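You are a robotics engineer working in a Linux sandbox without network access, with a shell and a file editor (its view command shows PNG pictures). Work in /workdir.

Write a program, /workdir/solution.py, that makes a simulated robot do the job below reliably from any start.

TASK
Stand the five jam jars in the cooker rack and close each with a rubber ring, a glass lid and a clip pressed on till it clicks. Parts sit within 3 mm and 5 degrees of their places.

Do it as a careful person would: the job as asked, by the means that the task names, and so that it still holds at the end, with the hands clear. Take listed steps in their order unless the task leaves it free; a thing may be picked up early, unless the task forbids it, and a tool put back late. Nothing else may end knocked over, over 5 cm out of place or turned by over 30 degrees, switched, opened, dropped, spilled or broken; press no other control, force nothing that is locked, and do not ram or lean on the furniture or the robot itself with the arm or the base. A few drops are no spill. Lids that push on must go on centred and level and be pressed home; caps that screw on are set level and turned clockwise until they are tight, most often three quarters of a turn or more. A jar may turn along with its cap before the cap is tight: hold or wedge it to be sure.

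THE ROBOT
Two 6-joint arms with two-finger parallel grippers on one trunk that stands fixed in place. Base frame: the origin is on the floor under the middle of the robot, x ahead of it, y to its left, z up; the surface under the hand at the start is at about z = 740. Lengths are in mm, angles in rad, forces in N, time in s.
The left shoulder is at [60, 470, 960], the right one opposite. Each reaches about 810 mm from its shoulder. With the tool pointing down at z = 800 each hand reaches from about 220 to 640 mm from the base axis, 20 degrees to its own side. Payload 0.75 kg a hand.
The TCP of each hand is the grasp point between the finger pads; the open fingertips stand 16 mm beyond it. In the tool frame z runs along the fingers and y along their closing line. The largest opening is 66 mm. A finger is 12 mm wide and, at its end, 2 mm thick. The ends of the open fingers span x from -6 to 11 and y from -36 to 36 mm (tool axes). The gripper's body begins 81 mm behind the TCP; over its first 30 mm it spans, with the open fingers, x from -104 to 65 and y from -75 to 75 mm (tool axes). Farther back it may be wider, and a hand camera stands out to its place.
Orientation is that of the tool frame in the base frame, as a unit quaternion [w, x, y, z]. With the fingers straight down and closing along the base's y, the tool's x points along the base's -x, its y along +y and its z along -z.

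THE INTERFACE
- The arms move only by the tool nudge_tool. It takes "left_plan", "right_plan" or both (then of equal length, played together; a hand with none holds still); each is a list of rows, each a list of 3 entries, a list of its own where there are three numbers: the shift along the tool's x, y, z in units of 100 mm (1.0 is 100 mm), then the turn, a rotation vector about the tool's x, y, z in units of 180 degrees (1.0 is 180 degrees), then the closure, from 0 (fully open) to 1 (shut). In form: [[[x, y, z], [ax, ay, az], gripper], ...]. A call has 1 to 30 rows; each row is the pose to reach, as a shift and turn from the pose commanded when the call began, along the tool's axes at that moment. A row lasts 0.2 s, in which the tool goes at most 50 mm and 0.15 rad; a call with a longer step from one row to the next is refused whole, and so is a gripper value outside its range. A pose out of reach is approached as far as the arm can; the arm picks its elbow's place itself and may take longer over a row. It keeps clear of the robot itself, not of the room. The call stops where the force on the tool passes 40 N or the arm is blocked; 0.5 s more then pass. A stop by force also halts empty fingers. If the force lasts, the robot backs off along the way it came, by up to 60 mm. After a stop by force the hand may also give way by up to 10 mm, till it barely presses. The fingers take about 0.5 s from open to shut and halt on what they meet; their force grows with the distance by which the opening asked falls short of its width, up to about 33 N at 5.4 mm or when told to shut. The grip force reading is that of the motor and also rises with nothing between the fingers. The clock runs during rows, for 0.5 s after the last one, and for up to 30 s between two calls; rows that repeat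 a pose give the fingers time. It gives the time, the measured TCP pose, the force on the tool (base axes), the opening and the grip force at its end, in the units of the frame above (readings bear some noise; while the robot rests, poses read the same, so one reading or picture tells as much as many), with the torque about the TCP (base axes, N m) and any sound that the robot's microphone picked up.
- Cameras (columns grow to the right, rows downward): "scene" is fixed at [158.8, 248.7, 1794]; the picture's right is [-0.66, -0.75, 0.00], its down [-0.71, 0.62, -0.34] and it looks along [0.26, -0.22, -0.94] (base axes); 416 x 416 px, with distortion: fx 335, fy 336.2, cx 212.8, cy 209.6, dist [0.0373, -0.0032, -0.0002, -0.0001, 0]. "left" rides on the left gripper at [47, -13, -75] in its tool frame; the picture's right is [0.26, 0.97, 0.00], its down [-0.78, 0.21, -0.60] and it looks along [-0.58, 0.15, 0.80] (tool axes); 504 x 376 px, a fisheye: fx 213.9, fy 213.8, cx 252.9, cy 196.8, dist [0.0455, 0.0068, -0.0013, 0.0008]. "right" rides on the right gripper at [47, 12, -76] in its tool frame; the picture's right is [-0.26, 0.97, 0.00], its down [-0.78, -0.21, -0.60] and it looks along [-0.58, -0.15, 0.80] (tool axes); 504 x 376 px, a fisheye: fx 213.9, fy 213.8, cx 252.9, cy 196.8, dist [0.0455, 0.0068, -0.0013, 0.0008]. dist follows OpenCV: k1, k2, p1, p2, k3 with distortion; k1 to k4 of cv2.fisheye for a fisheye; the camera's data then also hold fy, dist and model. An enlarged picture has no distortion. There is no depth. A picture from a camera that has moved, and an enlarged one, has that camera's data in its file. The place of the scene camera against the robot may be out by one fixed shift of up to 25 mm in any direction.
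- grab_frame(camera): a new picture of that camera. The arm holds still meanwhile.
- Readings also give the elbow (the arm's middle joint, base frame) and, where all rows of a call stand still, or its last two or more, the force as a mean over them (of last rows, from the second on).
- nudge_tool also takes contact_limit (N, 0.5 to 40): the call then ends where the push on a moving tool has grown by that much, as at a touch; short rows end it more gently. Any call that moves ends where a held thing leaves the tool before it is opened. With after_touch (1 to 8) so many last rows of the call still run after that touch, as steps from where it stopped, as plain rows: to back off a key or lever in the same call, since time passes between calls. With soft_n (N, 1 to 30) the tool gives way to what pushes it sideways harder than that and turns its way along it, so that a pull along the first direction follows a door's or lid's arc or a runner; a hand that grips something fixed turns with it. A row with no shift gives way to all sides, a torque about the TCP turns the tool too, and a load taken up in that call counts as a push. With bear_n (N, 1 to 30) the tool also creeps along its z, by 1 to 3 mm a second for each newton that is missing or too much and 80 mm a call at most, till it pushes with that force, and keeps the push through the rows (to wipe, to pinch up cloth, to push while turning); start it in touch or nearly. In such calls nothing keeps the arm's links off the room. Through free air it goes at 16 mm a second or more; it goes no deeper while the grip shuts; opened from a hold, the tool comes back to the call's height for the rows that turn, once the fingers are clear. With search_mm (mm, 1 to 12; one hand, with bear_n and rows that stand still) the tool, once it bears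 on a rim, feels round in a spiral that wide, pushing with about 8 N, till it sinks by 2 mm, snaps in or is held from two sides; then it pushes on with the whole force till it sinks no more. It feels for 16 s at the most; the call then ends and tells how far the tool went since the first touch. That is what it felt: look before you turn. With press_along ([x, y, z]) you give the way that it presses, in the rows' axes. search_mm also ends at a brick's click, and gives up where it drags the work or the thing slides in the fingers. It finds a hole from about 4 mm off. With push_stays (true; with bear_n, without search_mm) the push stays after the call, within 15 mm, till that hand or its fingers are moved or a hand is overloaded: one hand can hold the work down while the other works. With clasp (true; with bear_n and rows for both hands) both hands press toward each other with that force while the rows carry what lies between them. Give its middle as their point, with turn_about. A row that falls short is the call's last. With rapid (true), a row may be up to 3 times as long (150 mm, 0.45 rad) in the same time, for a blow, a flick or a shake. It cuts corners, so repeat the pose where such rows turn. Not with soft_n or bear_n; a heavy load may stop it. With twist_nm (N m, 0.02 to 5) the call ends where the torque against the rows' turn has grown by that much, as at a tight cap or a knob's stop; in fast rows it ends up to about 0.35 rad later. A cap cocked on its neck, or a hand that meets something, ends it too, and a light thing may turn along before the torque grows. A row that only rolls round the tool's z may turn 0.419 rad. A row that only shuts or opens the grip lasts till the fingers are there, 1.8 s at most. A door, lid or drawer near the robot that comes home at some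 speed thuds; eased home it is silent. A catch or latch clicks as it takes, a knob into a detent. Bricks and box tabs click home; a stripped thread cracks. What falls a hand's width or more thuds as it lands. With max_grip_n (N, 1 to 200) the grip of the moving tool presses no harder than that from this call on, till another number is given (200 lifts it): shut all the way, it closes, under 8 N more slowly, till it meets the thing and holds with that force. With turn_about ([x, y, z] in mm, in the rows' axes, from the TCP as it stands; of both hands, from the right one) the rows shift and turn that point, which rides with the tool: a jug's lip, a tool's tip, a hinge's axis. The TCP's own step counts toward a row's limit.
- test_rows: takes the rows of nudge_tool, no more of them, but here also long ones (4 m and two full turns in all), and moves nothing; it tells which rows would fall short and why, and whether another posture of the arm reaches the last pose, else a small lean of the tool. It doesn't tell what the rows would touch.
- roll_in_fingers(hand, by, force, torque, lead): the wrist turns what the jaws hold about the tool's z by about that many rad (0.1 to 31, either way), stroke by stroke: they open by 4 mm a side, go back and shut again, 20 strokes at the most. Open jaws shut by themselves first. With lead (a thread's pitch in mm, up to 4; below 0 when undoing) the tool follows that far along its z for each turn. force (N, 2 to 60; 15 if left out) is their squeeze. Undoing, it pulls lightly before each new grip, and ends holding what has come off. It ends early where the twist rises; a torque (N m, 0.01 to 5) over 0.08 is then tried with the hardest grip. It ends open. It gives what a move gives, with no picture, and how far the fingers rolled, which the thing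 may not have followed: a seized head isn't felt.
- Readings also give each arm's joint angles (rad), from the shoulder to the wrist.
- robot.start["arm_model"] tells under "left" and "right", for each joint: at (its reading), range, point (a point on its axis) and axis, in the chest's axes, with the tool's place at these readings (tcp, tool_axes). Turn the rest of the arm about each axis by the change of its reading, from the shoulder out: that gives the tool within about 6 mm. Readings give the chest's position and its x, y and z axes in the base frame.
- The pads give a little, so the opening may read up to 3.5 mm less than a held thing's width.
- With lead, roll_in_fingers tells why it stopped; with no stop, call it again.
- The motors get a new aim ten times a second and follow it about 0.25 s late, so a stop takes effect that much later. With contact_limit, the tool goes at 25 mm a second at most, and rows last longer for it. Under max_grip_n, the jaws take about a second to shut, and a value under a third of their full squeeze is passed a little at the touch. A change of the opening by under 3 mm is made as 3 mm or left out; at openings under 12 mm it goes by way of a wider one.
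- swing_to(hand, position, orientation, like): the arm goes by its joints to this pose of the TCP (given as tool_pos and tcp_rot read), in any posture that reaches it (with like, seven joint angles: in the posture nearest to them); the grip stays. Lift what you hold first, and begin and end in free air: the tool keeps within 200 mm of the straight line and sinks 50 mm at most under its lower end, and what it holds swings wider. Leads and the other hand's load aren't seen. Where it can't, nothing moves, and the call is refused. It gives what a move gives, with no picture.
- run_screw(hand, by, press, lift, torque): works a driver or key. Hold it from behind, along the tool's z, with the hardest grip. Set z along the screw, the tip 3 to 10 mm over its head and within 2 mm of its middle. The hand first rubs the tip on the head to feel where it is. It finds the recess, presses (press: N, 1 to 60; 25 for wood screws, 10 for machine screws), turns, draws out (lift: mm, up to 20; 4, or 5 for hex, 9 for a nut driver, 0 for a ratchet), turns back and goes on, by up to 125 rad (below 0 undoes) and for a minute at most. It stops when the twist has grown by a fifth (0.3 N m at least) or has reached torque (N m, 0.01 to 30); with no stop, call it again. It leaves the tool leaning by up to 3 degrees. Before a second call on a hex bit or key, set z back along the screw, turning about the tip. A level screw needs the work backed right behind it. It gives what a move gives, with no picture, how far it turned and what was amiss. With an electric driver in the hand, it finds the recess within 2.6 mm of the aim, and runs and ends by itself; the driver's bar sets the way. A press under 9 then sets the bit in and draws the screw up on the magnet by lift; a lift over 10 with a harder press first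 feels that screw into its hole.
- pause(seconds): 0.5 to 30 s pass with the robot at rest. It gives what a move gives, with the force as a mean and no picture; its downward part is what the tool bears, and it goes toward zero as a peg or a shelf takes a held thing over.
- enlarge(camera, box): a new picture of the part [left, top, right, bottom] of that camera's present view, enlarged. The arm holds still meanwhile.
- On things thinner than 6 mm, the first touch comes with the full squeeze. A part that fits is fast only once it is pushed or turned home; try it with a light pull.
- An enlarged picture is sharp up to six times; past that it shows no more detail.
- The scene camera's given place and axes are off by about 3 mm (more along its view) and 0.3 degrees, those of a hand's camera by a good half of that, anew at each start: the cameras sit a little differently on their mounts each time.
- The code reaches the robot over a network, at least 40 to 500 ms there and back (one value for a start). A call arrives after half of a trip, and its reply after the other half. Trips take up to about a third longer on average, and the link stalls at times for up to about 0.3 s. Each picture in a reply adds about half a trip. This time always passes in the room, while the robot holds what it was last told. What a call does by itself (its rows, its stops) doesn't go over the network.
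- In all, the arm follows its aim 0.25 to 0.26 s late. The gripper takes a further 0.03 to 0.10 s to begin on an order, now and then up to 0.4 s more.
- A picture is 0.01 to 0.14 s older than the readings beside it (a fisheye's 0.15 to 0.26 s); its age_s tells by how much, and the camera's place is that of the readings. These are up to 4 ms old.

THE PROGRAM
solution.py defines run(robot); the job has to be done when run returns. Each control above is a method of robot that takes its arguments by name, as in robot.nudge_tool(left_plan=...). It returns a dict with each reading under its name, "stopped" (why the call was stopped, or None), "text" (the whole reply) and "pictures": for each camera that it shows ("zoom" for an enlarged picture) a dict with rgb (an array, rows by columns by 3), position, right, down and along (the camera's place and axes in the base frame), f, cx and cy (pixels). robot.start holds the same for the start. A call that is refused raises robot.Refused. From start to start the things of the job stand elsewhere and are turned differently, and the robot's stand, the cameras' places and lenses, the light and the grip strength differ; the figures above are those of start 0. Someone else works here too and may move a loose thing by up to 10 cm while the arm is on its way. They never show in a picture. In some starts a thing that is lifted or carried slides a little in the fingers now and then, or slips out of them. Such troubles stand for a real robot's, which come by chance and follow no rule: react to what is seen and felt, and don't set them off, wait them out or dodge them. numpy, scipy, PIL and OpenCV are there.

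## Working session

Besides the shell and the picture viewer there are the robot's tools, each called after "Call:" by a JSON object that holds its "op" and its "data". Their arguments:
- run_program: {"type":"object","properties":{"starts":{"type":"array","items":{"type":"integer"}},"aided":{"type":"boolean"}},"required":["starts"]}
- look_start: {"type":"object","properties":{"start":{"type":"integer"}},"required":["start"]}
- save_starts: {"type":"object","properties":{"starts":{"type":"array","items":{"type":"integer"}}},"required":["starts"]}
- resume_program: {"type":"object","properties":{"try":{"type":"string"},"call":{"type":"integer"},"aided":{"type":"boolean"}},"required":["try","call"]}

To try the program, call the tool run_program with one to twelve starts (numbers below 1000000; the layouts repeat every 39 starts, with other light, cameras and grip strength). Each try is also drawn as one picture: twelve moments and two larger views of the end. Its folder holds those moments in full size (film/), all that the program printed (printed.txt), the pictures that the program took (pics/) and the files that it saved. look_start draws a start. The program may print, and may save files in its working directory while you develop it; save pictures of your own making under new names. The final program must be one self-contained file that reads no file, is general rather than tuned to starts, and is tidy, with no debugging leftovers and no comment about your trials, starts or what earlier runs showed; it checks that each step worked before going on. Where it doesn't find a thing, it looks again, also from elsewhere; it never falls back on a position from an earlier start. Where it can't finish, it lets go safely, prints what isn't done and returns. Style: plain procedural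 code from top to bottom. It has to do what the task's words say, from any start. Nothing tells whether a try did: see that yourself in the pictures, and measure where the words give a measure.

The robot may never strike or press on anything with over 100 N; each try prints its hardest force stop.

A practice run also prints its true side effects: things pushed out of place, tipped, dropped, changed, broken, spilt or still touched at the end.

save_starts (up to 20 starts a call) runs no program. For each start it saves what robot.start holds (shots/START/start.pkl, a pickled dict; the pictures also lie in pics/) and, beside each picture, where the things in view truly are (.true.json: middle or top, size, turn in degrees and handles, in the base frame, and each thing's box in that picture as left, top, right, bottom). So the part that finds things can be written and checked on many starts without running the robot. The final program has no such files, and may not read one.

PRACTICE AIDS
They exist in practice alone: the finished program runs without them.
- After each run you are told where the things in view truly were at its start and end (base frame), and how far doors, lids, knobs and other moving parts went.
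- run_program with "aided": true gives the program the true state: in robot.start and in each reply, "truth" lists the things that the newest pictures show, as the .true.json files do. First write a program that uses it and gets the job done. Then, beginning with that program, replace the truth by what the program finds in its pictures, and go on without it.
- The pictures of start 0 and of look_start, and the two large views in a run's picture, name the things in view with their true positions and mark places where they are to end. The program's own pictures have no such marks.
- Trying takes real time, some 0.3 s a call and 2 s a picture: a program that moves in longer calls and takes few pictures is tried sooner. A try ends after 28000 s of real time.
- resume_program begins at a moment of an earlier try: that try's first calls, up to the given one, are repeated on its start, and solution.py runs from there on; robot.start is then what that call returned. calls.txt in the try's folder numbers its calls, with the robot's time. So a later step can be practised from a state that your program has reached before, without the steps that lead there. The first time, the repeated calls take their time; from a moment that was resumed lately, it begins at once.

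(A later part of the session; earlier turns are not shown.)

View /workdir/v/a.png

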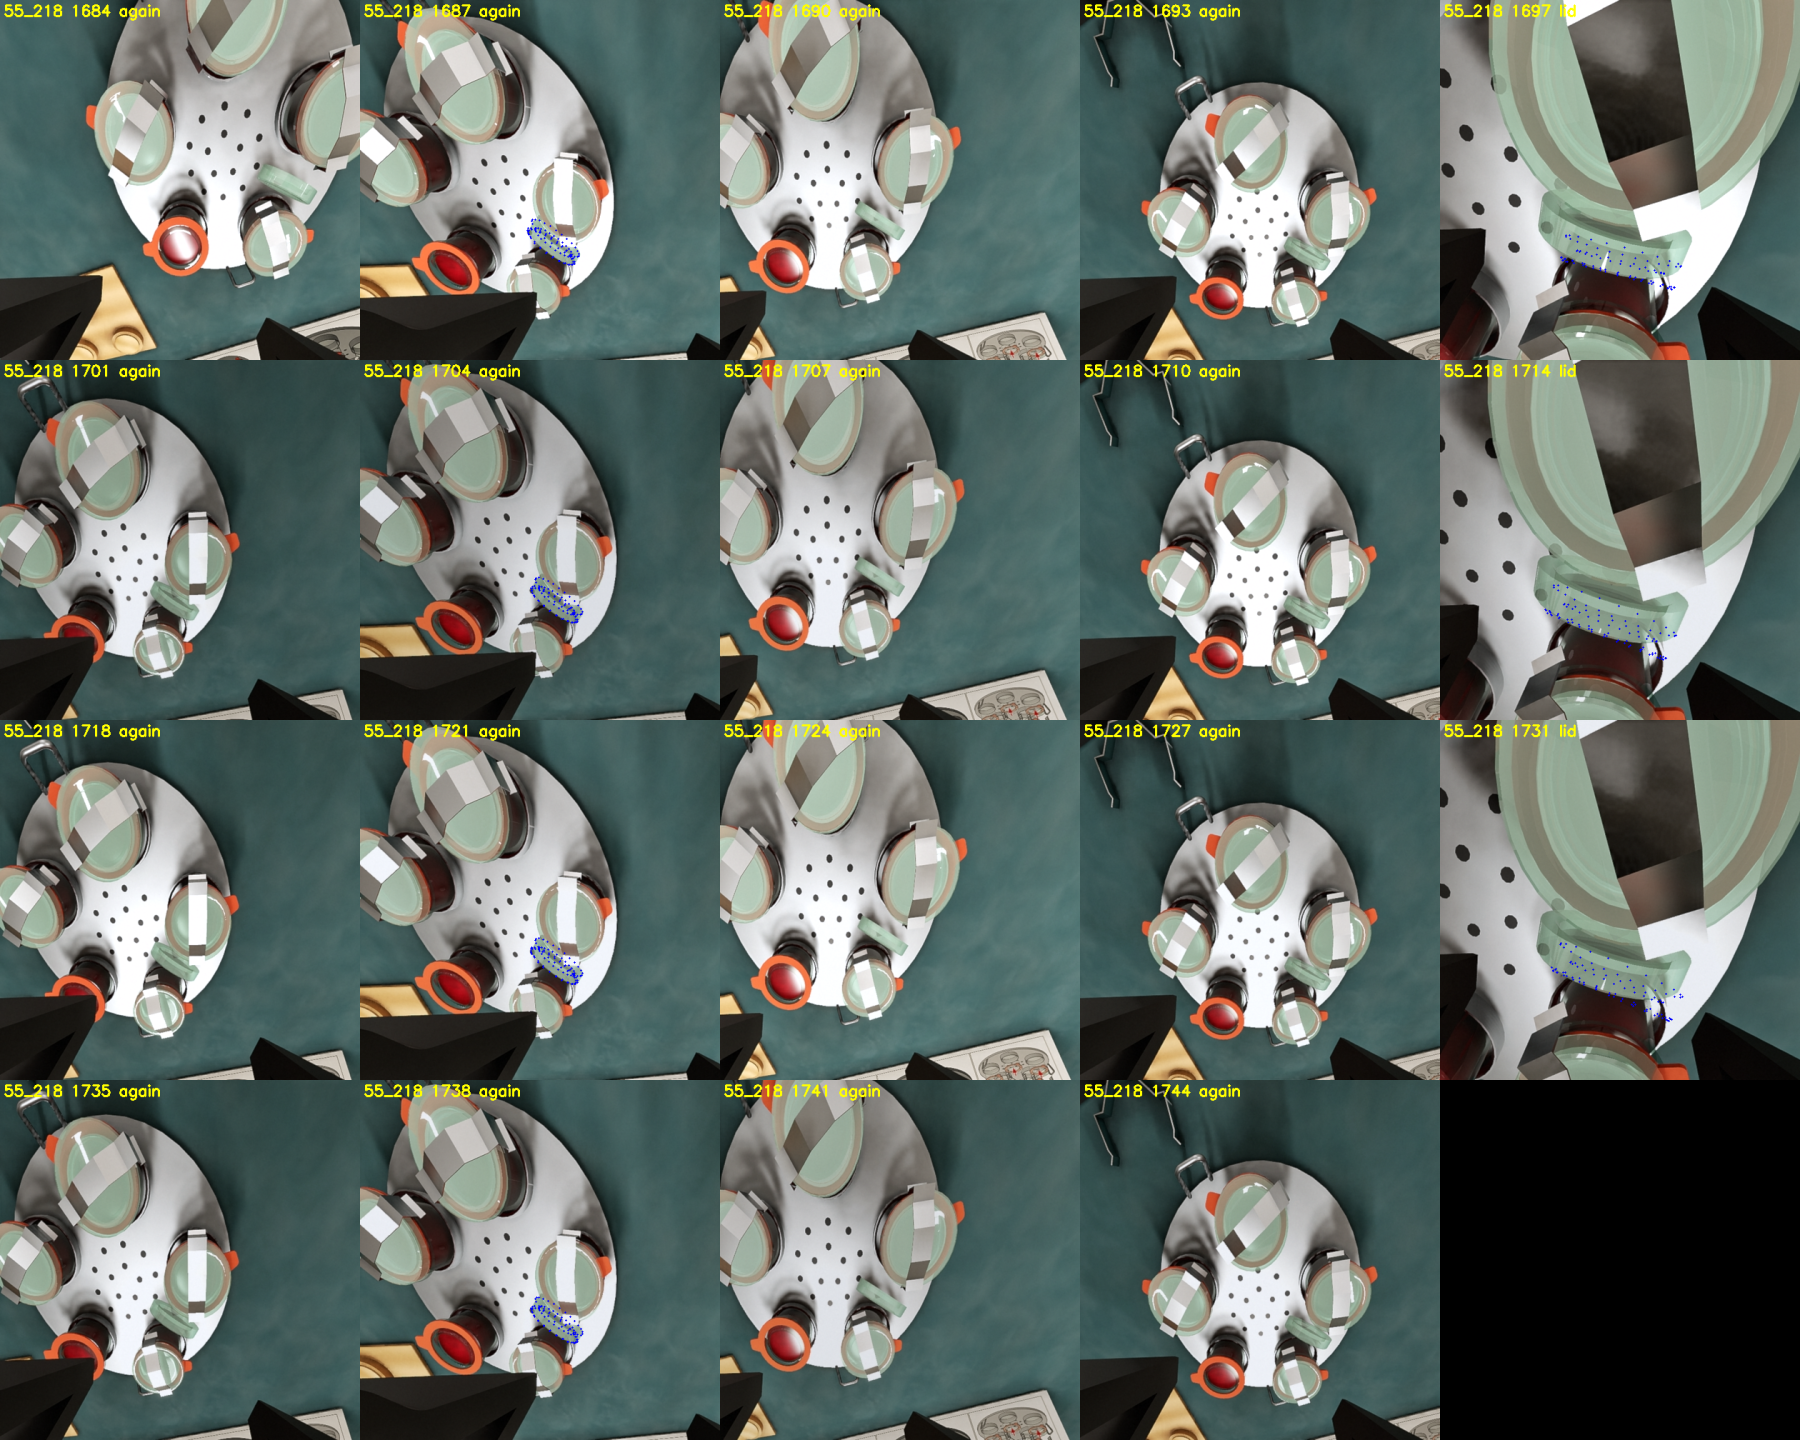

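```bash
cd /workdir && wc -l src/*.py && cat src/f_job.py
```

```text
   476 src/a_core.py
   161 src/b_rack.py
   324 src/c_parts.py
   272 src/d_world.py
    52 src/dev.py
   265 src/e_plan.py
   476 src/f_job.py
  2026 total


# ---------------------------------------------------------------- taking and putting

UNDER = {"jar": "socket", "ring": "jar", "lid": "ring", "clip": "lid"}
ENTRY = {"jar": 19, "ring": 20, "lid": 8, "clip": 29}
STIFFNESS = np.array([330, 330, 330, 100, 140, 40])
PADS = FINGERTIP.mean(0) - 4 * UP, np.eye(3)
SLIDES = [np.array([x, 0, z, 0, pitch, 0]) for x in (0, -4, 4) for z in (0, 5) for pitch in (0, -0.25, 0.25)]
TAB_TAPER = 0.4


def angle_between(a, b):
    return np.linalg.norm(turn_vector(a[1] @ b[1].T))


def tab_gap(held):
    """What the opening reads on a ring with this pose in the tool frame: its tab's width at the fingers' inner edge."""
    edge = placed(inverted(held), line_outline(finger_points(0)[[4, 0, 2, 6]], 0.2)[0])
    inner = edge[np.argmin(edge[:, 0] + 5 * abs(edge[:, 2] - 1))]
    return 12.3 + TAB_TAPER * (TAB_LINE[0, 0] - inner[0])


def in_hand(view, move, held):
    """A held part's pose in the tool frame as the picture shows it, or None; it may have slid or swung between the pads.

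    The fingers hide most of a ring, but their opening tells where on its tapered tab they are; it levels itself on the jar.
    """
    kind, hand = move["kind"], move["hand"]
    if kind == "ring":
        held = composed(held, (np.array([(ARM[hand]["gap"] - move["grip"]) / TAB_TAPER, 0, 0]), np.eye(3)))
        move["grip"] = ARM[hand]["gap"]
    tool, between, fits = tool_of(view, hand), composed(inverted(PADS), held), []
    points, along = solid_outline(kind, placed(inverted(composed(tool, held)), view["place"]))
    outline, pads = (placed(between, points), along @ between[1].T), composed(tool, PADS)
    for slide in SLIDES[:1] if kind == "ring" else SLIDES:
        spread = [1.2, 1.5, 0.5, 0.02, 0.02, 0.04] if kind == "ring" else [2.5, 2, 2.5, 0.02, 0.12 if fits else 0.03, 0.04]
        pose, quality = fit_outline(view, outline, moved(pads, slide), spread)
        fits.append((quality - 0.008 * np.linalg.norm(pose[0] - pads[0]) - 0.1 * angle_between(pose, pads) - 0.04 * bool(fits), pose))
    score, pose = max(fits, key=lambda fit: fit[0])
    note(view, "held" if pose is fits[0][1] else "HELD WIDE", kind, composed(pose, between), score, composed(tool, held))  #dev
    if score < 0.3:
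        return held if kind == "ring" else None
    return composed(inverted(tool), composed(pose, between))


def is_gripping(move):
    low, high = move["hold"]["widths"]
    return low < ARM[move["hand"]]["gap"] < high


def rise(robot, hand, height):
    return true_pose(hand)[0][2] > OVERHEAD - 30 or follow(robot, hand, [raised(true_pose(hand), height)], 8)


def ease_off(robot, hand):
    """Take the command back to where the hand is, so that it no longer bears on anything."""
    arm = ARM[hand]
    rest = tool_at(hand, arm["q"] + lag_for(hand, arm["q"], 0))
    send(robot, hand, [blend(arm["sent"], rest, part) for part in (0.35, 0.7, 1, 1)])


def let_go(robot, move):
    """Open the fingers, lift them clear and open them all the way."""
    hand = move["hand"]
    set_gap(robot, hand, move["hold"]["gap"])
    ARM[hand]["load"] = np.zeros((0, 3))
    rise(robot, hand, hover_over(true_pose(hand)))
    if move["hold"]["gap"] < 66:
        set_gap(robot, hand, 66)


def shut_on(robot, move, goal):
    """Shut the fingers at a pose. A squeeze on a ring's rim would shoot the light board away, so there they feel first."""
    hand = move["hand"]
    if apart(true_pose(hand)[0], goal[0]) > 2.5:
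        follow(robot, hand, [goal], 4, touching=True)
    if ARM[hand]["force"][2] > 15:
        ease_off(robot, hand)
    if is_on_the_board(move["part"]):
        set_gap(robot, hand, 0, max_grip_n=4)
        say("gentle", ARM[hand]["gap"])  #dev
        if ARM[hand]["gap"] > 17:
            return
    set_gap(robot, hand, 0, max_grip_n=200)


def take(robot, move):
    """Shut the fingers on a part; gives its pose in the tool frame, or None with the hand open and clear."""
    hand, kind, part, hold = move["hand"], move["kind"], move["part"], move["hold"]
    planned = tool_for(turned_round(part["pose"], move["turn"]), hold)
    if not (make_way_for(robot, hand) and travel(robot, hand, raised(planned, hover_over(planned)), joints_to_reach(hand, planned))):
        return None
    forget(part)
    pose = sight(robot, hand, kind, part["pose"])
    if pose is None:
        return None
    part.update(pose=pose, quality=2.0, seated=move["stack"] is not None and kind != "clip" and is_seated(kind, pose, move["end"]))
    PARTS.append(part)
    goal = tool_for(turned_round(pose, move["turn"]), hold)
    if part["seated"] or apart(goal[0], planned[0]) > 10 or angle_between(goal, planned) > 0.25:
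        return None
    if hold["gap"] < 66:
        set_gap(robot, hand, hold["gap"])
    entry = np.clip(pose[0][2] + min(HEIGHT[kind], FLANGE) + 3 - lowest_tip(goal), 7, 22)
    if lower(robot, hand, goal, entry, FINGERTIP.mean(0)) or (hold["pinch"] is not None and np.linalg.norm(true_pose(hand)[0] - goal[0]) < 9):
        shut_on(robot, move, goal)
        held = composed(inverted(true_pose(hand)), pose)
        move["grip"] = ARM[hand]["gap"] if is_grounded(pose) else tab_gap(held)
        forget(part)
        say("grip", kind, ARM[hand]["gap"], "miss", true_pose(hand)[0] - goal[0], "F", ARM[hand]["force"], move["grip"])  #dev
        under_flange = kind == "ring" and abs(pose[0][2] - SEAT["ring"]) < 2.5 and true_pose(hand)[0][2] < goal[0][2] - 2.7
        if is_gripping(move) and not under_flange:
            return held
    say("NOT GRIPPED", true_pose(hand)[0] - goal[0], "F", ARM[hand]["force"])  #dev
    FAILED_GRIPS.append(goal)
    let_go(robot, move)
    return None


def has_snapped():
    return any("snap" in sound or "click" in sound for sound in HEARD)


def press(robot, hand, point):
    """Push straight down through a point of the tool, harder and harder till something snaps; then ease off."""
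    arm = ARM[hand]
    heights = composed(tool_at(hand, arm["q"][:, None] + 1e-4 * np.eye(6, 7), arm["faults"]), (point, np.eye(3)))[0][:, 2]
    torques = (heights[6] - heights[:6]) / 0.1
    start = joints_for(hand, arm["sent"], arm["q"])
    p0 = true_pose(hand)  #dev
    for force in range(6, 48, 4):
        if has_snapped() or send(robot, hand, [tool_at(hand, start + force * torques / STIFFNESS)] * 3)["stopped"]:
            break
        if has_snapped() or force > 40: say("press", force, "F", arm["force"], "moved", placed(true_pose(hand), point) - placed(p0, point), np.degrees(angle_between(p0, true_pose(hand))), HEARD)  #dev
    ease_off(robot, hand)
    return has_snapped()


def come_over(robot, move, goal, height):
    """Carry the held part to this height over a pose of the tool; False if it is no longer in the fingers as it was taken."""
    hand = move["hand"]
    return is_gripping(move) and travel(robot, hand, raised(goal, height), joints_to_reach(hand, goal)) and is_gripping(move)


def fit_on(robot, move, held):
    """Bring a held part down on its stack, and press a clip home; gives the part's pose there, or None.

    Where it will not go on, or the part that it needs does not show under it, that part is in doubt.
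    """
    hand, kind, stack, end = move["hand"], move["kind"], move["stack"], move["end"]
    below = at_height(stack["place"], SEAT[UNDER[kind]]), np.eye(3)
    unproven = kind != "jar" and UNDER[kind] not in stack["reopened"]
    for _ in range(3):
        if not come_over(robot, move, composed(end, inverted(held)), ENTRY[kind] + 27):
            return None
        points = placed(composed(true_pose(hand), held), outline_of(kind)[0])
        view = look(robot, hand, np.vstack([points, placed(below, outline_of(UNDER[kind])[0])]), 20)
        held, before = in_hand(view, move, held), held
        seen, quality = fit_outline(view, outline_of(UNDER[kind]), below, [4, 4, 1.5 * (kind in ("lid", "clip")), 0, 0, 0])
        note(view, "under", UNDER[kind], seen, quality, below)  #dev
        if quality < 0.3 or unproven and (rubber_share(view, seen) < 0.2 if kind == "lid" else kind == "clip" and not has_colour(view, "lid", seen)):
            say("GONE")  #dev
            break
        if held is None:
            return None
        if angle_between(held, before) > 0.1:
            costs = seat_costs(kind, stack, [dict(move["hold"], pose=inverted(held))])[list(SIDE).index(hand), 0, 0]
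            if costs.min() == np.inf:
                return None
            end = tuple(part[costs.argmin()] for part in seat_of(kind, stack))
            continue
        there = end[0] + seen[0] - below[0], end[1]
        goal = raised(composed(there, inverted(held)), 1.5 if kind == "ring" else -1.0)
        point = placed(held, [-15, 0, 7] if kind == "clip" else 0 * UP)
        HEARD.clear()
        down = lower(robot, hand, goal, ENTRY[kind], point)
        say("down", down, "miss", placed(true_pose(hand), point) - placed(goal, point), "F", ARM[hand]["force"], ARM[hand]["gap"])  #dev
        if down and (kind != "clip" or press(robot, hand, point)):
            return there
        move["part"]["misfits"] += 1
        rise(robot, hand, 32)
    if unproven:
        reopen(stack, seated=False)
    return None


def set_down(robot, move, goal):
    """Lower a held part to where it can rest; one that has slid down or hangs in a pinch gets there earlier."""
    hand = move["hand"]
    if not travel(robot, hand, raised(goal, HOVER), joints_to_reach(hand, goal)):
        return False
    lower(robot, hand, goal, 12, FINGERTIP.mean(0))
    return ARM[hand]["gap"] > 0.4 and (move["hold"]["pinch"] is not None or true_pose(hand)[0][2] < goal[0][2] + 20)


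def clip_in_place(robot, hand, end):
    """Whether a picture shows a clip astride the lid as planned."""
    view = look(robot, hand, placed(end, outline_of("clip")[0]), 35)
    pose, quality = fit_part(view, "clip", end, [3, 3, 3, 0.1, 0.1, 0.1])
    note(view, "left", "clip", pose, quality, end)  #dev
    return quality > 0.65 and np.linalg.norm(pose[0] - end[0]) < 6


def is_seated(kind, pose, end):
    return abs(pose[0][2] - end[0][2]) < 2.5 and apart(pose[0], end[0]) < (6 if kind == "jar" else 3.5) and pose[1][2, 2] > np.cos(0.07)


def carry_out(robot, move):
    """Make one move and look at the result; False if it did not work. A part that will not go on is put back."""
    hand, kind, part, stack = move["hand"], move["kind"], move["part"], move["stack"]
    TAG[0] = kind  #dev
    say("MOVE", kind, hand, round(np.degrees(np.arcsin(-move["hold"]["pose"][1][2, 0]))), round(move["hold"]["gap"]), move["cost"], move["part"]["pose"][0], "->", move["end"][0], "seat" if stack else "relay")  #dev
    held = take(robot, move)
    if held is None:
        return False
    taken_at, end = true_pose(hand), None
    ARM[hand]["load"] = placed(held, circle(0 * UP, 34, 8))
    rise(robot, hand, 32)
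    if stack:
        end = fit_on(robot, move, held)
    elif is_gripping(move) and set_down(robot, move, tool_for(turned_round(move["end"], move["turn"]), move["hold"])):
        end = move["end"]
    worked = end is not None
    if not worked: say("PUT FAILED", ARM[hand]["gap"])  #dev
    if not worked and ARM[hand]["gap"] > 0.4 and set_down(robot, move, taken_at):
        end = part["pose"]
    let_go(robot, move)
    if end is None:
        return False
    snapped = worked and kind == "clip" and stack is not None
    if snapped:
        pose = end if clip_in_place(robot, hand, end) else None
    else:
        pose = sight(robot, hand, kind, end)
    if pose is not None:
        seated = snapped or (worked and kind != "clip" and is_seated(kind, pose, end))
        if worked:
            part["misfits"] = part["misfits"] + (not seated) if stack else 0
        remember(kind, pose, 2.0, seated, part["misfits"])
    return worked and pose is not None


# ---------------------------------------------------------------- the job

MOST_TRIES = 9


def get_bearings(robot):
    """Find the rack and learn on it how both arms and their fingers differ from their readings."""
    park(robot, "right")
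    park(robot, "left")
    first = find_rack(robot)
    if first is None:
        return False
    for hand in sorted(SIDE, key=lambda hand: hand != first):
        calibrated = calibrate(robot, hand)
        park(robot, hand)
        say("calibrated", hand, len(ARM[hand]["located"]))  #dev
        if not calibrated:
            return False
        ARM[hand]["balance"] = white_balance(ARM[hand]["views"])
        measure_fingers(robot, hand)
    find_handles(ARM["left"]["views"] + ARM["right"]["views"])
    STACKS[:] = [dict(place=place, done=0, tab=0.0, tries=0, reopened=[]) for place in on_rack(SOCKETS)]
    return True


def search(robot, kinds, near):
    """Go over the table from new vantages, the nearest first, for as long as a part of these kinds is missing."""
    for shift, swivel in ((80, 0.5), (0, 0.0), (-60, -0.5)):
        survey(robot, sorted(patches(shift), key=lambda centre: apart(centre, near) // 200), swivel, kinds)


def map_table(robot):
    """Look over the whole table, and note afresh where the card, the board and the rings on it are."""
    TAG[0] = "survey"  #dev
    MAP["bare"][:] = False
    PARTS[:] = [part for part in PARTS if not is_on_the_board(part)]
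    survey(robot, patches())
    map_large_things()
    drop_false_parts()
    say("missing", [missing(kind) for kind in KINDS], RACK)  #dev
    search(robot, KINDS, RACK["centre"])
    map_large_things()


def look_into_rack(robot, kind):
    """See whether the rack has shifted, and whether a missing part is on a stack or between them; glass shows only from close by."""
    view = look_over(robot, RACK["centre"])
    if view is None:
        return
    follow_rack(view)
    if kind in ("ring", "lid"):
        note_stray(robot, view, RACK["centre"], kind)
    for stack in STACKS:
        if kind != "clip" and missing(kind) > 0 and stack["done"] == KINDS.index(kind) and not parts_at(stack):
            seat = at_height(stack["place"], SEAT[kind]), np.eye(3)
            pose = locate(view, kind, seat)
            if pose is not None and pose[0][2] > SEAT[kind] - 4 and not is_upset(kind, pose):
                remember(kind, pose, 1.0, is_seated(kind, pose, seat))
    for swivel in (0.0, 0.9, -0.9) if kind in ("lid", "clip") else ():
        view = look_over(robot, RACK["centre"], swivel, distance=230) if missing(kind) > 0 else None
        for _, near in spot(vivid(view), kind, RACK["centre"], PLATE_RADIUS) if view else ():
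            pose = sight(robot, view["hand"], kind, near) if missing(kind) > 0 and not is_known(view, kind, near) else None
            if pose is not None:
                remember(kind, pose, 1.0)


def look_again(robot, kind, places):
    """After a move has failed: look at these places and the rack, and then farther afield for a part that is lost."""
    TAG[0] = "again"  #dev
    places = [at_height(place, TABLE) for place in places]
    survey(robot, places[:1] + [place for place in places if apart(place, places[0]) > 100], 0.0, [kind])
    look_into_rack(robot, kind)
    search(robot, [kind], places[-1])


def seek_afresh(robot, kind, parts, place):
    for part in parts:
        forget(part)
    look_again(robot, kind, [part["pose"][0] for part in parts] or [place])


def attempt(robot, move):
    if not carry_out(robot, move):
        look_again(robot, move["kind"], [move["part"]["pose"][0], true_pose(move["hand"])[0]])


def is_wrong_way_up(part):
    """A lid on its back looks much as it should, but will not go on."""
    return is_upset(part["kind"], part["pose"]) or (part["kind"] == "lid" and part["misfits"] >= 3)


def next_move(parts, stack, directly=True):
    """A move that rights one of the parts or, if there is none or it keeps failing, one that brings a part toward a stack."""
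    upright = [part for part in parts if not is_wrong_way_up(part)]
    move = plan_move(upright, stack, directly) if upright else None
    if move is not None and stack["tries"] > 3:
        return move
    return next(filter(None, (plan_righting(part, stack["tries"]) for part in parts if is_wrong_way_up(part))), move)


def count_seated(stack):
    """Enter in a stack the next part, if it was seen to sit there."""
    kind = KINDS[stack["done"]]
    for part in parts_at(stack):
        if part["seated"] and part["kind"] == kind:
            forget(part)
            stack.update(done=stack["done"] + 1, tries=0, place=at_height(part["pose"][0], PLATE) if kind != "clip" else stack["place"])
            if kind == "ring":
                stack["tab"] = heading(part["pose"][1][:, 0])
            return True
    return False


def loose(kind, stack=None):
    """The parts of a kind that are on a stack or, with no stack given, low in the rack."""
    if stack:
        return [part for part in PARTS if part["kind"] == kind and np.linalg.norm(part["pose"][0] - at_height(stack["place"], SEAT[kind])) < 20]
    return [part for part in PARTS if part["kind"] == kind and is_sunk(part["pose"][0]) and not part["seated"]]


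def move_out(robot, kind, stack, source=None, limit=GRAZING):
    """Lay aside the loose parts of a kind, if that costs less than the limit; False if one stays."""
    for _ in range(3):
        move = next_move(loose(kind, source), stack, directly=False)
        if move is not None and move["cost"] < limit:
            attempt(robot, move)
    return not loose(kind, source)


def hindrance(stack, part):
    """How much stands between the hand and a part once this stack is gone, and how far off the stack is."""
    others = np.array([row for row in obstacles(middle_of(part)) if apart(row, stack["place"]) > 10])
    return min(pick_costs(part, others).min(), GRAZING) + apart(stack["place"], middle_of(part)) / 20


def take_down(robot, stack, leaving=0):
    """Lay the parts of a stack aside, from the top, but for so many; False if one of them stays."""
    count_seated(stack)
    for kind in KINDS[leaving:stack["done"]][::-1]:
        reopen(stack, seated=True)
        if not move_out(robot, kind, stack, stack):
            return False
    return True


def dig_out(robot, kind):
    """Get a part out from between the stacks by taking them down, one after another, till it can be reached."""
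    barred = []
    while sunk := loose(kind):
        standing = [k for k, stack in enumerate(STACKS) if 0 < stack["done"] < len(KINDS) and len(stack["reopened"]) < MOST_TRIES and k not in barred
                    and all(part["seated"] or is_sunk(part["pose"][0]) for part in parts_at(stack))]
        if not standing:
            move_out(robot, kind, STACKS[0], limit=np.inf)
            return
        k = min(standing, key=lambda k: hindrance(STACKS[k], sunk[0]))
        say("DIG", kind, sunk[0]["pose"][0], STACKS[k])  #dev
        if not take_down(robot, STACKS[k]):
            count_seated(STACKS[k])
            barred.append(k)
            continue
        barred.clear()
        if sunk[0]["pose"][1][2, 2] < 0.9:
            seek_afresh(robot, kind, sunk, RACK["centre"])
        move_out(robot, kind, STACKS[k])


def jar_to_open(stack, rings):
    """The stack to be taken down to its jar, if rings that lie flat can get to this one by no open jar."""
    if not (all(is_grounded(ring["pose"]) for ring in rings) and is_remote(stack)):
        return None
    others = [other for other in STACKS if 0 < other["done"] < len(KINDS) and len(other["reopened"]) < MOST_TRIES and not is_remote(other)]
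    nearest = min(others, key=lambda other: (other["done"], other["place"][0]), default=None)
    return nearest if nearest and nearest["done"] > 1 else None


def work_on(robot, stack):
    """Take one step toward the next part of a stack; one that lies astray in the rack is used first."""
    if count_seated(stack):
        return
    kind = KINDS[stack["done"]]
    stack["tries"] += 1
    if board_has_moved():
        say("BOARD MOVED")  #dev
        return map_table(robot)
    parts = [part for part in parts_at(stack) if part["kind"] == kind] or [part for part in PARTS if part["kind"] == kind]
    strays = [part for part in parts if not part["seated"] and apart(part["pose"][0], RACK["centre"]) < PLATE_RADIUS + 10]
    move = next_move(strays, stack)
    if loose(kind) and stack["tries"] < 5 and (move is None or move["cost"] > GRAZING or stack["tries"] == 4):
        stack["tries"] = 4
        return dig_out(robot, kind)
    if kind == "ring" and parts and not strays and (other := jar_to_open(stack, parts)):
        say("OPEN", other["place"])  #dev
        return take_down(robot, other, leaving=1)
    move = move or next_move(parts, stack)
    if move is not None:
        return attempt(robot, move)
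    say("NO MOVE", kind, [part["pose"][0] for part in parts])  #dev
    seek_afresh(robot, kind, parts, stack["place"])
    stack["tries"] += MOST_TRIES // 2 if any(part["kind"] == kind for part in PARTS) else MOST_TRIES


def precedence(stack):
    """All jars, then all rings, lids and clips; each time first the stack that the others would be in the way of."""
    return stack["done"], stack["done"] == 1 and not is_remote(stack), (1, -1, -1, 0)[stack["done"]] * stack["place"][1] - stack["place"][0]


def fill_rack(robot):
    """Clear the rack's surroundings, then build the stacks; one that was given up gets a second round at the end."""
    for part in PARTS[:]:
        move = plan_move([part], STACKS[0], directly=False) if in_the_racks_lee(part) else None
        if move is not None:
            attempt(robot, move)
    for _ in range(2):
        while unfinished := [stack for stack in STACKS if stack["done"] < len(KINDS) and stack["tries"] < MOST_TRIES]:
            if len({stack["done"] for stack in STACKS}) == 1 and not any(stack["tries"] for stack in STACKS): keep()  #dev
            work_on(robot, min(unfinished, key=precedence))
        for stack in STACKS:
            stack["tries"] = 0


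def run(robot):
    set_up_arms(robot)
    if get_bearings(robot):
        map_table(robot)
        keep()  #dev
        fill_rack(robot)
    else:
        print("Not done: the cooker rack could not be found and measured, so nothing was moved.")
    for hand in SIDE:
        park(robot, hand)
    for stack in STACKS:
        if stack["done"] < len(KINDS):
            print("Not done: the place near x %.0f, y %.0f lacks its %s." % (*stack["place"][:2], ", ".join(KINDS[stack["done"]:])))
```

```bash
cd /workdir && cat src/e_plan.py
```

```text
# ---------------------------------------------------------------- choosing a hand, a hold and a way

YAWS = np.radians(np.arange(0, 360, 15))
SUMS = (np.arange(24)[:, None] + np.arange(24)) % 24
LEANS = ((8, 0.3), (20, 0.0), (32, 0.2), (43, 0.6), (53, 1.5))
FINGERTIP = np.array([[-1.35, 0, 16], [9, 0, 16]])
HOVER = 45.0
RELAY_COST = 3.0
DETOUR = 12.0
GRAZING = 30.0
ASTRIDE = np.array([7.0, 0, 0]), rot_y(-np.pi / 2)
TIPPED = {kind: [(height * UP, rot_y(side * angle)) for side in (-1, 1)] for kind, height, angle in (("lid", 42, 2.0), ("clip", 14, 0.9))}
TAB_HOLD = 26.4
RING_DROP = 6.0
ONE_TURN = np.where(YAWS == 0, 0, np.inf)
FAILED_GRIPS = []


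def lowest_tip(pose):
    return placed(pose, FINGERTIP)[:, 2].min()


def tips_at(point, axes):
    """The tool pose with these axes whose fingertips stand on both sides of a point and reach down to its height."""
    place = point - axes @ [3.85 - 4.1 * np.clip(axes[2, 0] / 0.48, -1, 1), 0, 16]
    return place + (point[2] - lowest_tip((place, axes))) * UP, axes


def new_hold(pose, gap, widths, cost, pinch=None, sweep=0):
    """A tool pose in a part's frame, the opening before and on the part, the cost by turn about the part, and any point pinched."""
    return dict(pose=pose, gap=gap, widths=widths, cost=cost + 0 * YAWS, pinch=pinch, sweep=sweep)


def by_the_tab(azimuth, lean, cost, sweep=0):
    """A hold on the edges of a ring's tab, at its root, where it is widest.

    With a sweep, the closing fingers turn the ring that far round its stand, for a tab that points out of the arm's reach.
    """
    axes = aim(azimuth, np.radians(lean))
    depth = min(2.7 if lean else 2, 9.7 - 10.35 * np.sin(np.radians(lean))) if azimuth else 1
    corner, higher = finger_points(0)[[0, 4] if azimuth else [2, 6]] @ axes.T
    clear_of_rim = max(0, (corner[0] - higher[0]) / (higher[2] - corner[2]) * (depth + 2), (lean - 20) / 25)
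    pose = composed((0 * UP, rot_z(np.radians(sweep))), (np.array([TAB_HOLD + clear_of_rim, 0, -depth]) - corner, axes))
    return new_hold(pose, 32 + 0.67 * abs(sweep), (8, 15.5), cost + ONE_TURN, sweep=sweep)


def pinches(point, wall, widths, cost):
    """Holds on a wall that runs this way through a point; they serve to move a part, not to fit it."""
    return [new_hold(tips_at(point, aim(azimuth, np.radians(lean))), 17, widths, cost + extra, point)
            for azimuth in (wall, wall + np.pi) for lean, extra in LEANS + ((48, 1.0), (60, 2.0), (67, 2.5))]


def holds_of(kind):
    """Glass is taken across from any side. A ring stays round only when held by its tab. A clip is fitted by its legs."""
    if kind == "ring":
        holds = [by_the_tab(np.pi, lean, cost) for lean, cost in LEANS + ((0, 2.0),)] + [by_the_tab(0.0, lean, 2.0 + 5 * cost) for lean, cost in LEANS[:3]]
        holds += [by_the_tab(np.pi, lean, cost, side * sweep) for lean, sweep, cost in ((43, 15, 1.8), (43, 25, 2.4), (53, 28, 3.2)) for side in (-1, 1)]
        return holds + pinches(np.array([24.6, 0, -2]), np.pi / 2, (0.5, 10), np.where(np.cos(YAWS) < 0.8, 2.0, np.inf))
    if kind == "clip":
        axes = aim(0.0, np.radians(-40))
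        holds = [new_hold((np.array([-6.0, 0, 6]) - axes @ FINGERTIP.mean(0), axes), 66, (58, 64), ONE_TURN)]
        for a, b in ((CLIP_LINE[k], CLIP_LINE[k + 1]) for k in (2, 4, 5, 6, 8)):
            holds += pinches(at_height((a + b) / 2, 7), heading(b - a), (0.5, 4), 0.3 + ONE_TURN)
        return holds
    return [new_hold(tips_at((48 if kind == "jar" else 2) * UP, aim(0.0, np.radians(lean))), 66, (52, 58), cost) for lean, cost in LEANS]


HOLDS = {kind: holds_of(kind) for kind in KINDS}


def tool_for(frames, hold):
    """The tool's pose on a part in this frame, or in each of many; on a part that leans, a pinch stays upright and goes deeper."""
    if hold["pinch"] is not None:
        axes, deeper = rot_z(heading(frames[1][..., 0])), np.minimum(10 * apart(frames[1][..., 2], 0 * UP), 3)
        frames = frames[0] + (frames[1] - axes) @ hold["pinch"] - deeper[..., None] * UP, axes
    return composed(frames, hold["pose"])


def reach_cost(hand, poses):
    """How awkward it is for the arm to come down to each pose; infinite where it cannot."""
    q = joints_to_reach(hand, poses, rounds=2)
    margin = joint_margin(hand, q)
    for higher in (raised(poses, HOVER), overhead(hand, poses)) if margin.max() > 0 else ():
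        there = joints_to_reach(hand, higher, q, rounds=2)
        margin = np.where((joint_margin(hand, there) > 0) & (abs(there - q)[[3, 5]].max(0) < 0.9), margin, -1)
    return np.where(margin > 0, 4.4 * np.exp(-margin / 0.08) + 0.3 * q[3] ** 2 + 0.03 * q[5] ** 2, np.inf)


def strain(holds, frames, cylinders):
    """Costs by hand, hold and frame of having the tool at a part that lies in each of these frames.

    Grazing something is a last resort, and a grip that has failed more than once gives way to others.
    """
    poses = [tool_for(frames, hold) for hold in holds]
    room = np.array([clearance(pose, hand_points(hold["gap"]), cylinders) - 2 for pose, hold in zip(poses, holds)])
    poses = tuple(np.concatenate(part) for part in zip(*poses))
    reach = np.array([reach_cost(hand, poses).reshape(room.shape) for hand in SIDE])
    failures = sum(np.exp(-((poses[0] - place) ** 2).sum(1) / 225 - ((poses[1] - axes) ** 2).sum((1, 2)) / 0.36) for place, axes in FAILED_GRIPS)
    reach += 5 * np.maximum(failures - np.ones(room.size), 0).reshape(room.shape)
    if any(hold["gap"] < 66 for hold in holds):
        reach += 2.0 * (clearance(raised(poses, HOVER), finger_points(66), cylinders).reshape(room.shape) < 3)
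    return reach + np.select([room > 0, room > -5], [4 * np.exp(-abs(room) / 5), GRAZING - 3 * room], np.inf)


def hover_over(pose):
    """The lowest of a few heights over a pose at which the fingers can be wide open."""
    heights = HOVER + np.arange(0, 80, 15)
    room = clearance((pose[0] + np.outer(heights, UP), pose[1]), finger_points(66), obstacles())
    return heights[np.argmax(np.r_[room[:-1], np.inf] > 3)]


def turned_round(pose, turns=YAWS):
    axes = pose[1] @ rot_z(turns)
    return pose[0] + 0 * axes[..., 0], axes


def seat_of(kind, stack):
    """The frames, by yaw, that a part may have on a stack."""
    return composed(turned_round((at_height(stack["place"], SEAT[kind]), np.eye(3))), ASTRIDE if kind == "clip" else LEVEL)


def tab_cost(angle):
    """The cost of a clip whose legs stand square to this angle from a ring's tab."""
    gap = np.degrees(np.arcsin(abs(np.cos(angle))))
    return np.where(gap < 32, np.inf, 0.5 * (gap < 48))


def seat_costs(kind, stack, holds):
    """Costs by hand, hold, the hold's turn about the part, and yaw of putting a part on a stack."""
    cylinders, fitting = obstacles(stack["place"]), [hold for hold in holds if hold["pinch"] is None]
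    costs = np.full((2, len(holds), 24, 24), np.inf)
    costs[:, :len(fitting)] = strain(fitting, seat_of(kind, stack), cylinders)[..., SUMS]
    if kind == "clip":
        costs += tab_cost(YAWS - stack["tab"])
    if kind == "ring":
        for_clip = strain(HOLDS["clip"][:1], seat_of("clip", stack), cylinders)[:, 0, SUMS] + tab_cost(YAWS)[:, None]
        for_clip = np.minimum(for_clip.min(1), 8).sum(0)
        costs += for_clip - for_clip.min()
    return costs


def suits_the_ground(hold):
    """A part that lies flat leaves no room for reaching under it."""
    return lowest_tip(hold["pose"]) > -2.5


def is_remote(stack):
    """Whether no hold on a ring that lies flat reaches this stack, so that such a ring must come by way of another jar."""
    return seat_costs("ring", stack, [hold for hold in HOLDS["ring"] if hold["pinch"] is None and suits_the_ground(hold)]).min() > DETOUR


def pick_costs(part, cylinders):
    """Costs by hand, hold and turn of taking a part. Round a stand or a jar's neck a ring can be swept but not pinched."""
    holds, pose = HOLDS[part["kind"]], part["pose"]
    necks = MAP["stands"] + [stack["place"] for stack in STACKS if stack["done"] in (1, 2)]
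    snug = part["kind"] == "ring" and any(apart(pose[0], neck) < 8 for neck in necks)
    barred = [(hold["pinch"] is not None if snug else hold["sweep"]) or (is_grounded(pose) and not suits_the_ground(hold)) for hold in holds]
    frames = turned_round(raised(pose, np.clip(ground_under(pose[0]) - pose[0][2], 0, 5)))
    return strain(holds, frames, cylinders) + [hold["cost"] + (np.inf if no else 0) for hold, no in zip(holds, barred)]


def free_spots():
    """Places on the bare table near the robot, well clear of everything."""
    spots, cylinders = CELLS[::4, ::4][MAP["room"][::4, ::4] > 44], np.vstack([obstacles(), (*RACK["centre"][:2], PLATE_RADIUS, PLATE)])
    spots = spots[((apart(spots[:, None], cylinders) - cylinders[:, 2]).min(1) > 46) & (spots[:, 0] < 620) & (abs(spots[:, 1]) < 540)]
    chosen = []
    for place in sorted(spots, key=lambda place: abs(place[1]) + 0.5 * abs(place[0] - 330)):
        if all(apart(place, other) > 25 + 2 * len(chosen) for other in chosen):
            chosen.append(place)
    return chosen


def variation(tries, shape):
    """Extra costs that differ from try to try, so that a move that keeps failing gives way to others."""
    return np.random.default_rng(tries).uniform(0, max(0, tries - 3), shape)


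def cheapest(parts, picks, ends, tries=0):
    """The cheapest move of one of the parts to one of the ends, each given as (costs, frames, stack)."""
    totals = np.array(picks)[:, None] + np.array([costs.min(-1) for costs, _, _ in ends])
    totals += variation(tries, (len(parts), 1) + totals.shape[2:4] + (1,))
    p, e, h, f, o = np.unravel_index(totals.argmin(), totals.shape)
    (costs, frames, stack), kind = ends[e], parts[p]["kind"]
    y = costs[h, f, o].argmin()
    return dict(cost=totals.min(), part=parts[p], kind=kind, hand=list(SIDE)[h], hold=HOLDS[kind][f], turn=YAWS[o],
                stack=stack, end=(frames[0][y], frames[1][y]))


def plan_move(parts, stack, directly=True):
    """The next move that brings one of the parts to a stack: directly, or to a place from where that goes well.

    Such a place is a free spot on the table or, for a ring, another open jar.
    """
    kind = parts[0]["kind"]
    holds = HOLDS[kind]
    picks = [pick_costs(part, obstacles(middle_of(part))) for part in parts]
    seat = seat_costs(kind, stack, holds)
    ends = [(seat if directly else seat + np.inf, seat_of(kind, stack), stack)]
    onward = (seat.min(-1) + [hold["cost"] for hold in holds])[..., None]
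    if max(onward.min(), np.min(picks)) < np.inf and cheapest(parts, picks, ends)["cost"] > RELAY_COST + np.min(picks) + onward.min():
        relays = []
        for place in free_spots():
            lying, dropped = (turned_round((place + height * UP, np.eye(3))) for height in (0, RING_DROP))
            there = strain(holds, lying, obstacles())[..., SUMS]
            relays.append((strain(holds, dropped, obstacles())[..., SUMS], there, dropped, None) if kind == "ring" else (there, there, lying, None))
        for jar in STACKS if kind == "ring" else ():
            if jar["done"] == 1 and jar is not stack and not parts_at(jar):
                there = seat_costs(kind, jar, holds)
                relays.append((there, there, seat_of(kind, jar), jar))
        for putting, taking, frames, jar in relays:
            worth = np.minimum((taking + onward).min((0, 1, 2)), onward.min() + DETOUR)
            ends.append((putting + worth + RELAY_COST, frames, jar))
    move = cheapest(parts, picks, ends, stack["tries"])
    return move if move["cost"] < np.inf else None


def upset_holds(kind, upset):
    """Holds on a part that lies the wrong way: glass is taken across, a clip by the edges of its arch or a leg, whichever is up."""
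    azimuths, gap, widths = np.radians([-30, 0, 30, 150, 180, 210]), 66, (42, 62)
    points = placed(upset, [57 * UP, 30 * UP, 13 * UP]) - 9 * UP if kind == "jar" else [2 * UP]
    if kind == "clip":
        azimuths, gap, widths = np.radians([60, 90, 120, 240, 270, 300]), 32, (0.5, 22)
        points = placed(upset, [[12.5, 0, 7], [-18, 29.4, 7], [-18, -29.4, 7]]) - 7 * UP
        points = points[points[:, 2] > points[:, 2].max() - 2]
    holds = [new_hold(composed(inverted(upset), tips_at(point, aim(azimuth, lean))), gap, widths, 2 * abs(np.sin(2 * azimuth)))
             for point in points for azimuth in azimuths for lean in np.radians(np.arange(-50, 61, 10))]
    edgeways = [aim(azimuth, lean) for azimuth in (0, np.pi) for lean in np.radians(np.arange(70, 121, 10)) if kind == "lid"]
    return holds + [new_hold((MIDDLE[kind] - axes @ [3.85, 0, 8], axes), gap, widths, 0) for axes in edgeways]


def plan_righting(part, tries):
    """The move that rights a part on a free spot: a jar is stood up; a clip or a lid is tipped past its edge and let go.

    A jar that the arm cannot stand up at once is laid there, turned so that it can.
    """
    kind = part["kind"]
    turns = {"jar": np.array([0, -0.25, 0.25, -0.5, 0.5]), "lid": YAWS, "clip": YAWS[:1]}[kind]
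    upset = max(UPSETS.get(kind, [LEVEL]), key=lambda upset: upset[1][2] @ part["pose"][1][2])
    holds, ends = upset_holds(kind, upset), []
    picks = strain(holds, turned_round(part["pose"], turns), obstacles(middle_of(part))) + 4 * abs(turns) * (kind == "jar")
    picks += [hold["cost"][:1] for hold in holds] + variation(tries, picks.shape[:2] + (1,))
    easiest = np.argsort(picks.min((0, 2)))[:66]
    holds, picks = [holds[k] for k in easiest], picks[:, easiest]
    for place in free_spots():
        for righted in [composed(tipped, upset) for tipped in TIPPED[kind]] if kind in TIPPED else [LEVEL]:
            frames = composed(turned_round((place, np.eye(3))), righted)
            ends.append((strain(holds, frames, obstacles()), frames))
        if kind == "jar":
            frames = composed(turned_round((place, np.eye(3))), upset)
            costs = strain(holds, frames, obstacles())
            ends.append((costs + (costs + ends[-1][0].min(2, keepdims=True)).min((0, 1)) + RELAY_COST, frames))
    totals = np.array([picks[..., None] + costs[:, :, None] for costs, _ in ends])
    if not np.isfinite(totals).any():
        return None
    e, h, f, o, y = np.unravel_index(totals.argmin(), totals.shape)
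    return dict(cost=totals.min(), part=part, kind=kind, hand=list(SIDE)[h], hold=holds[f], turn=turns[o], stack=None,
                end=turned_round((ends[e][1][0][y], ends[e][1][1][y]), -turns[o]))


def in_the_racks_lee(part):
    """Whether a part will be much harder to take once the rack is full."""
    empty, full = (np.array(rack_cylinders([count] * len(STACKS))) for count in (0, len(KINDS)))
    return pick_costs(part, full).min() > pick_costs(part, empty).min() + RELAY_COST
```

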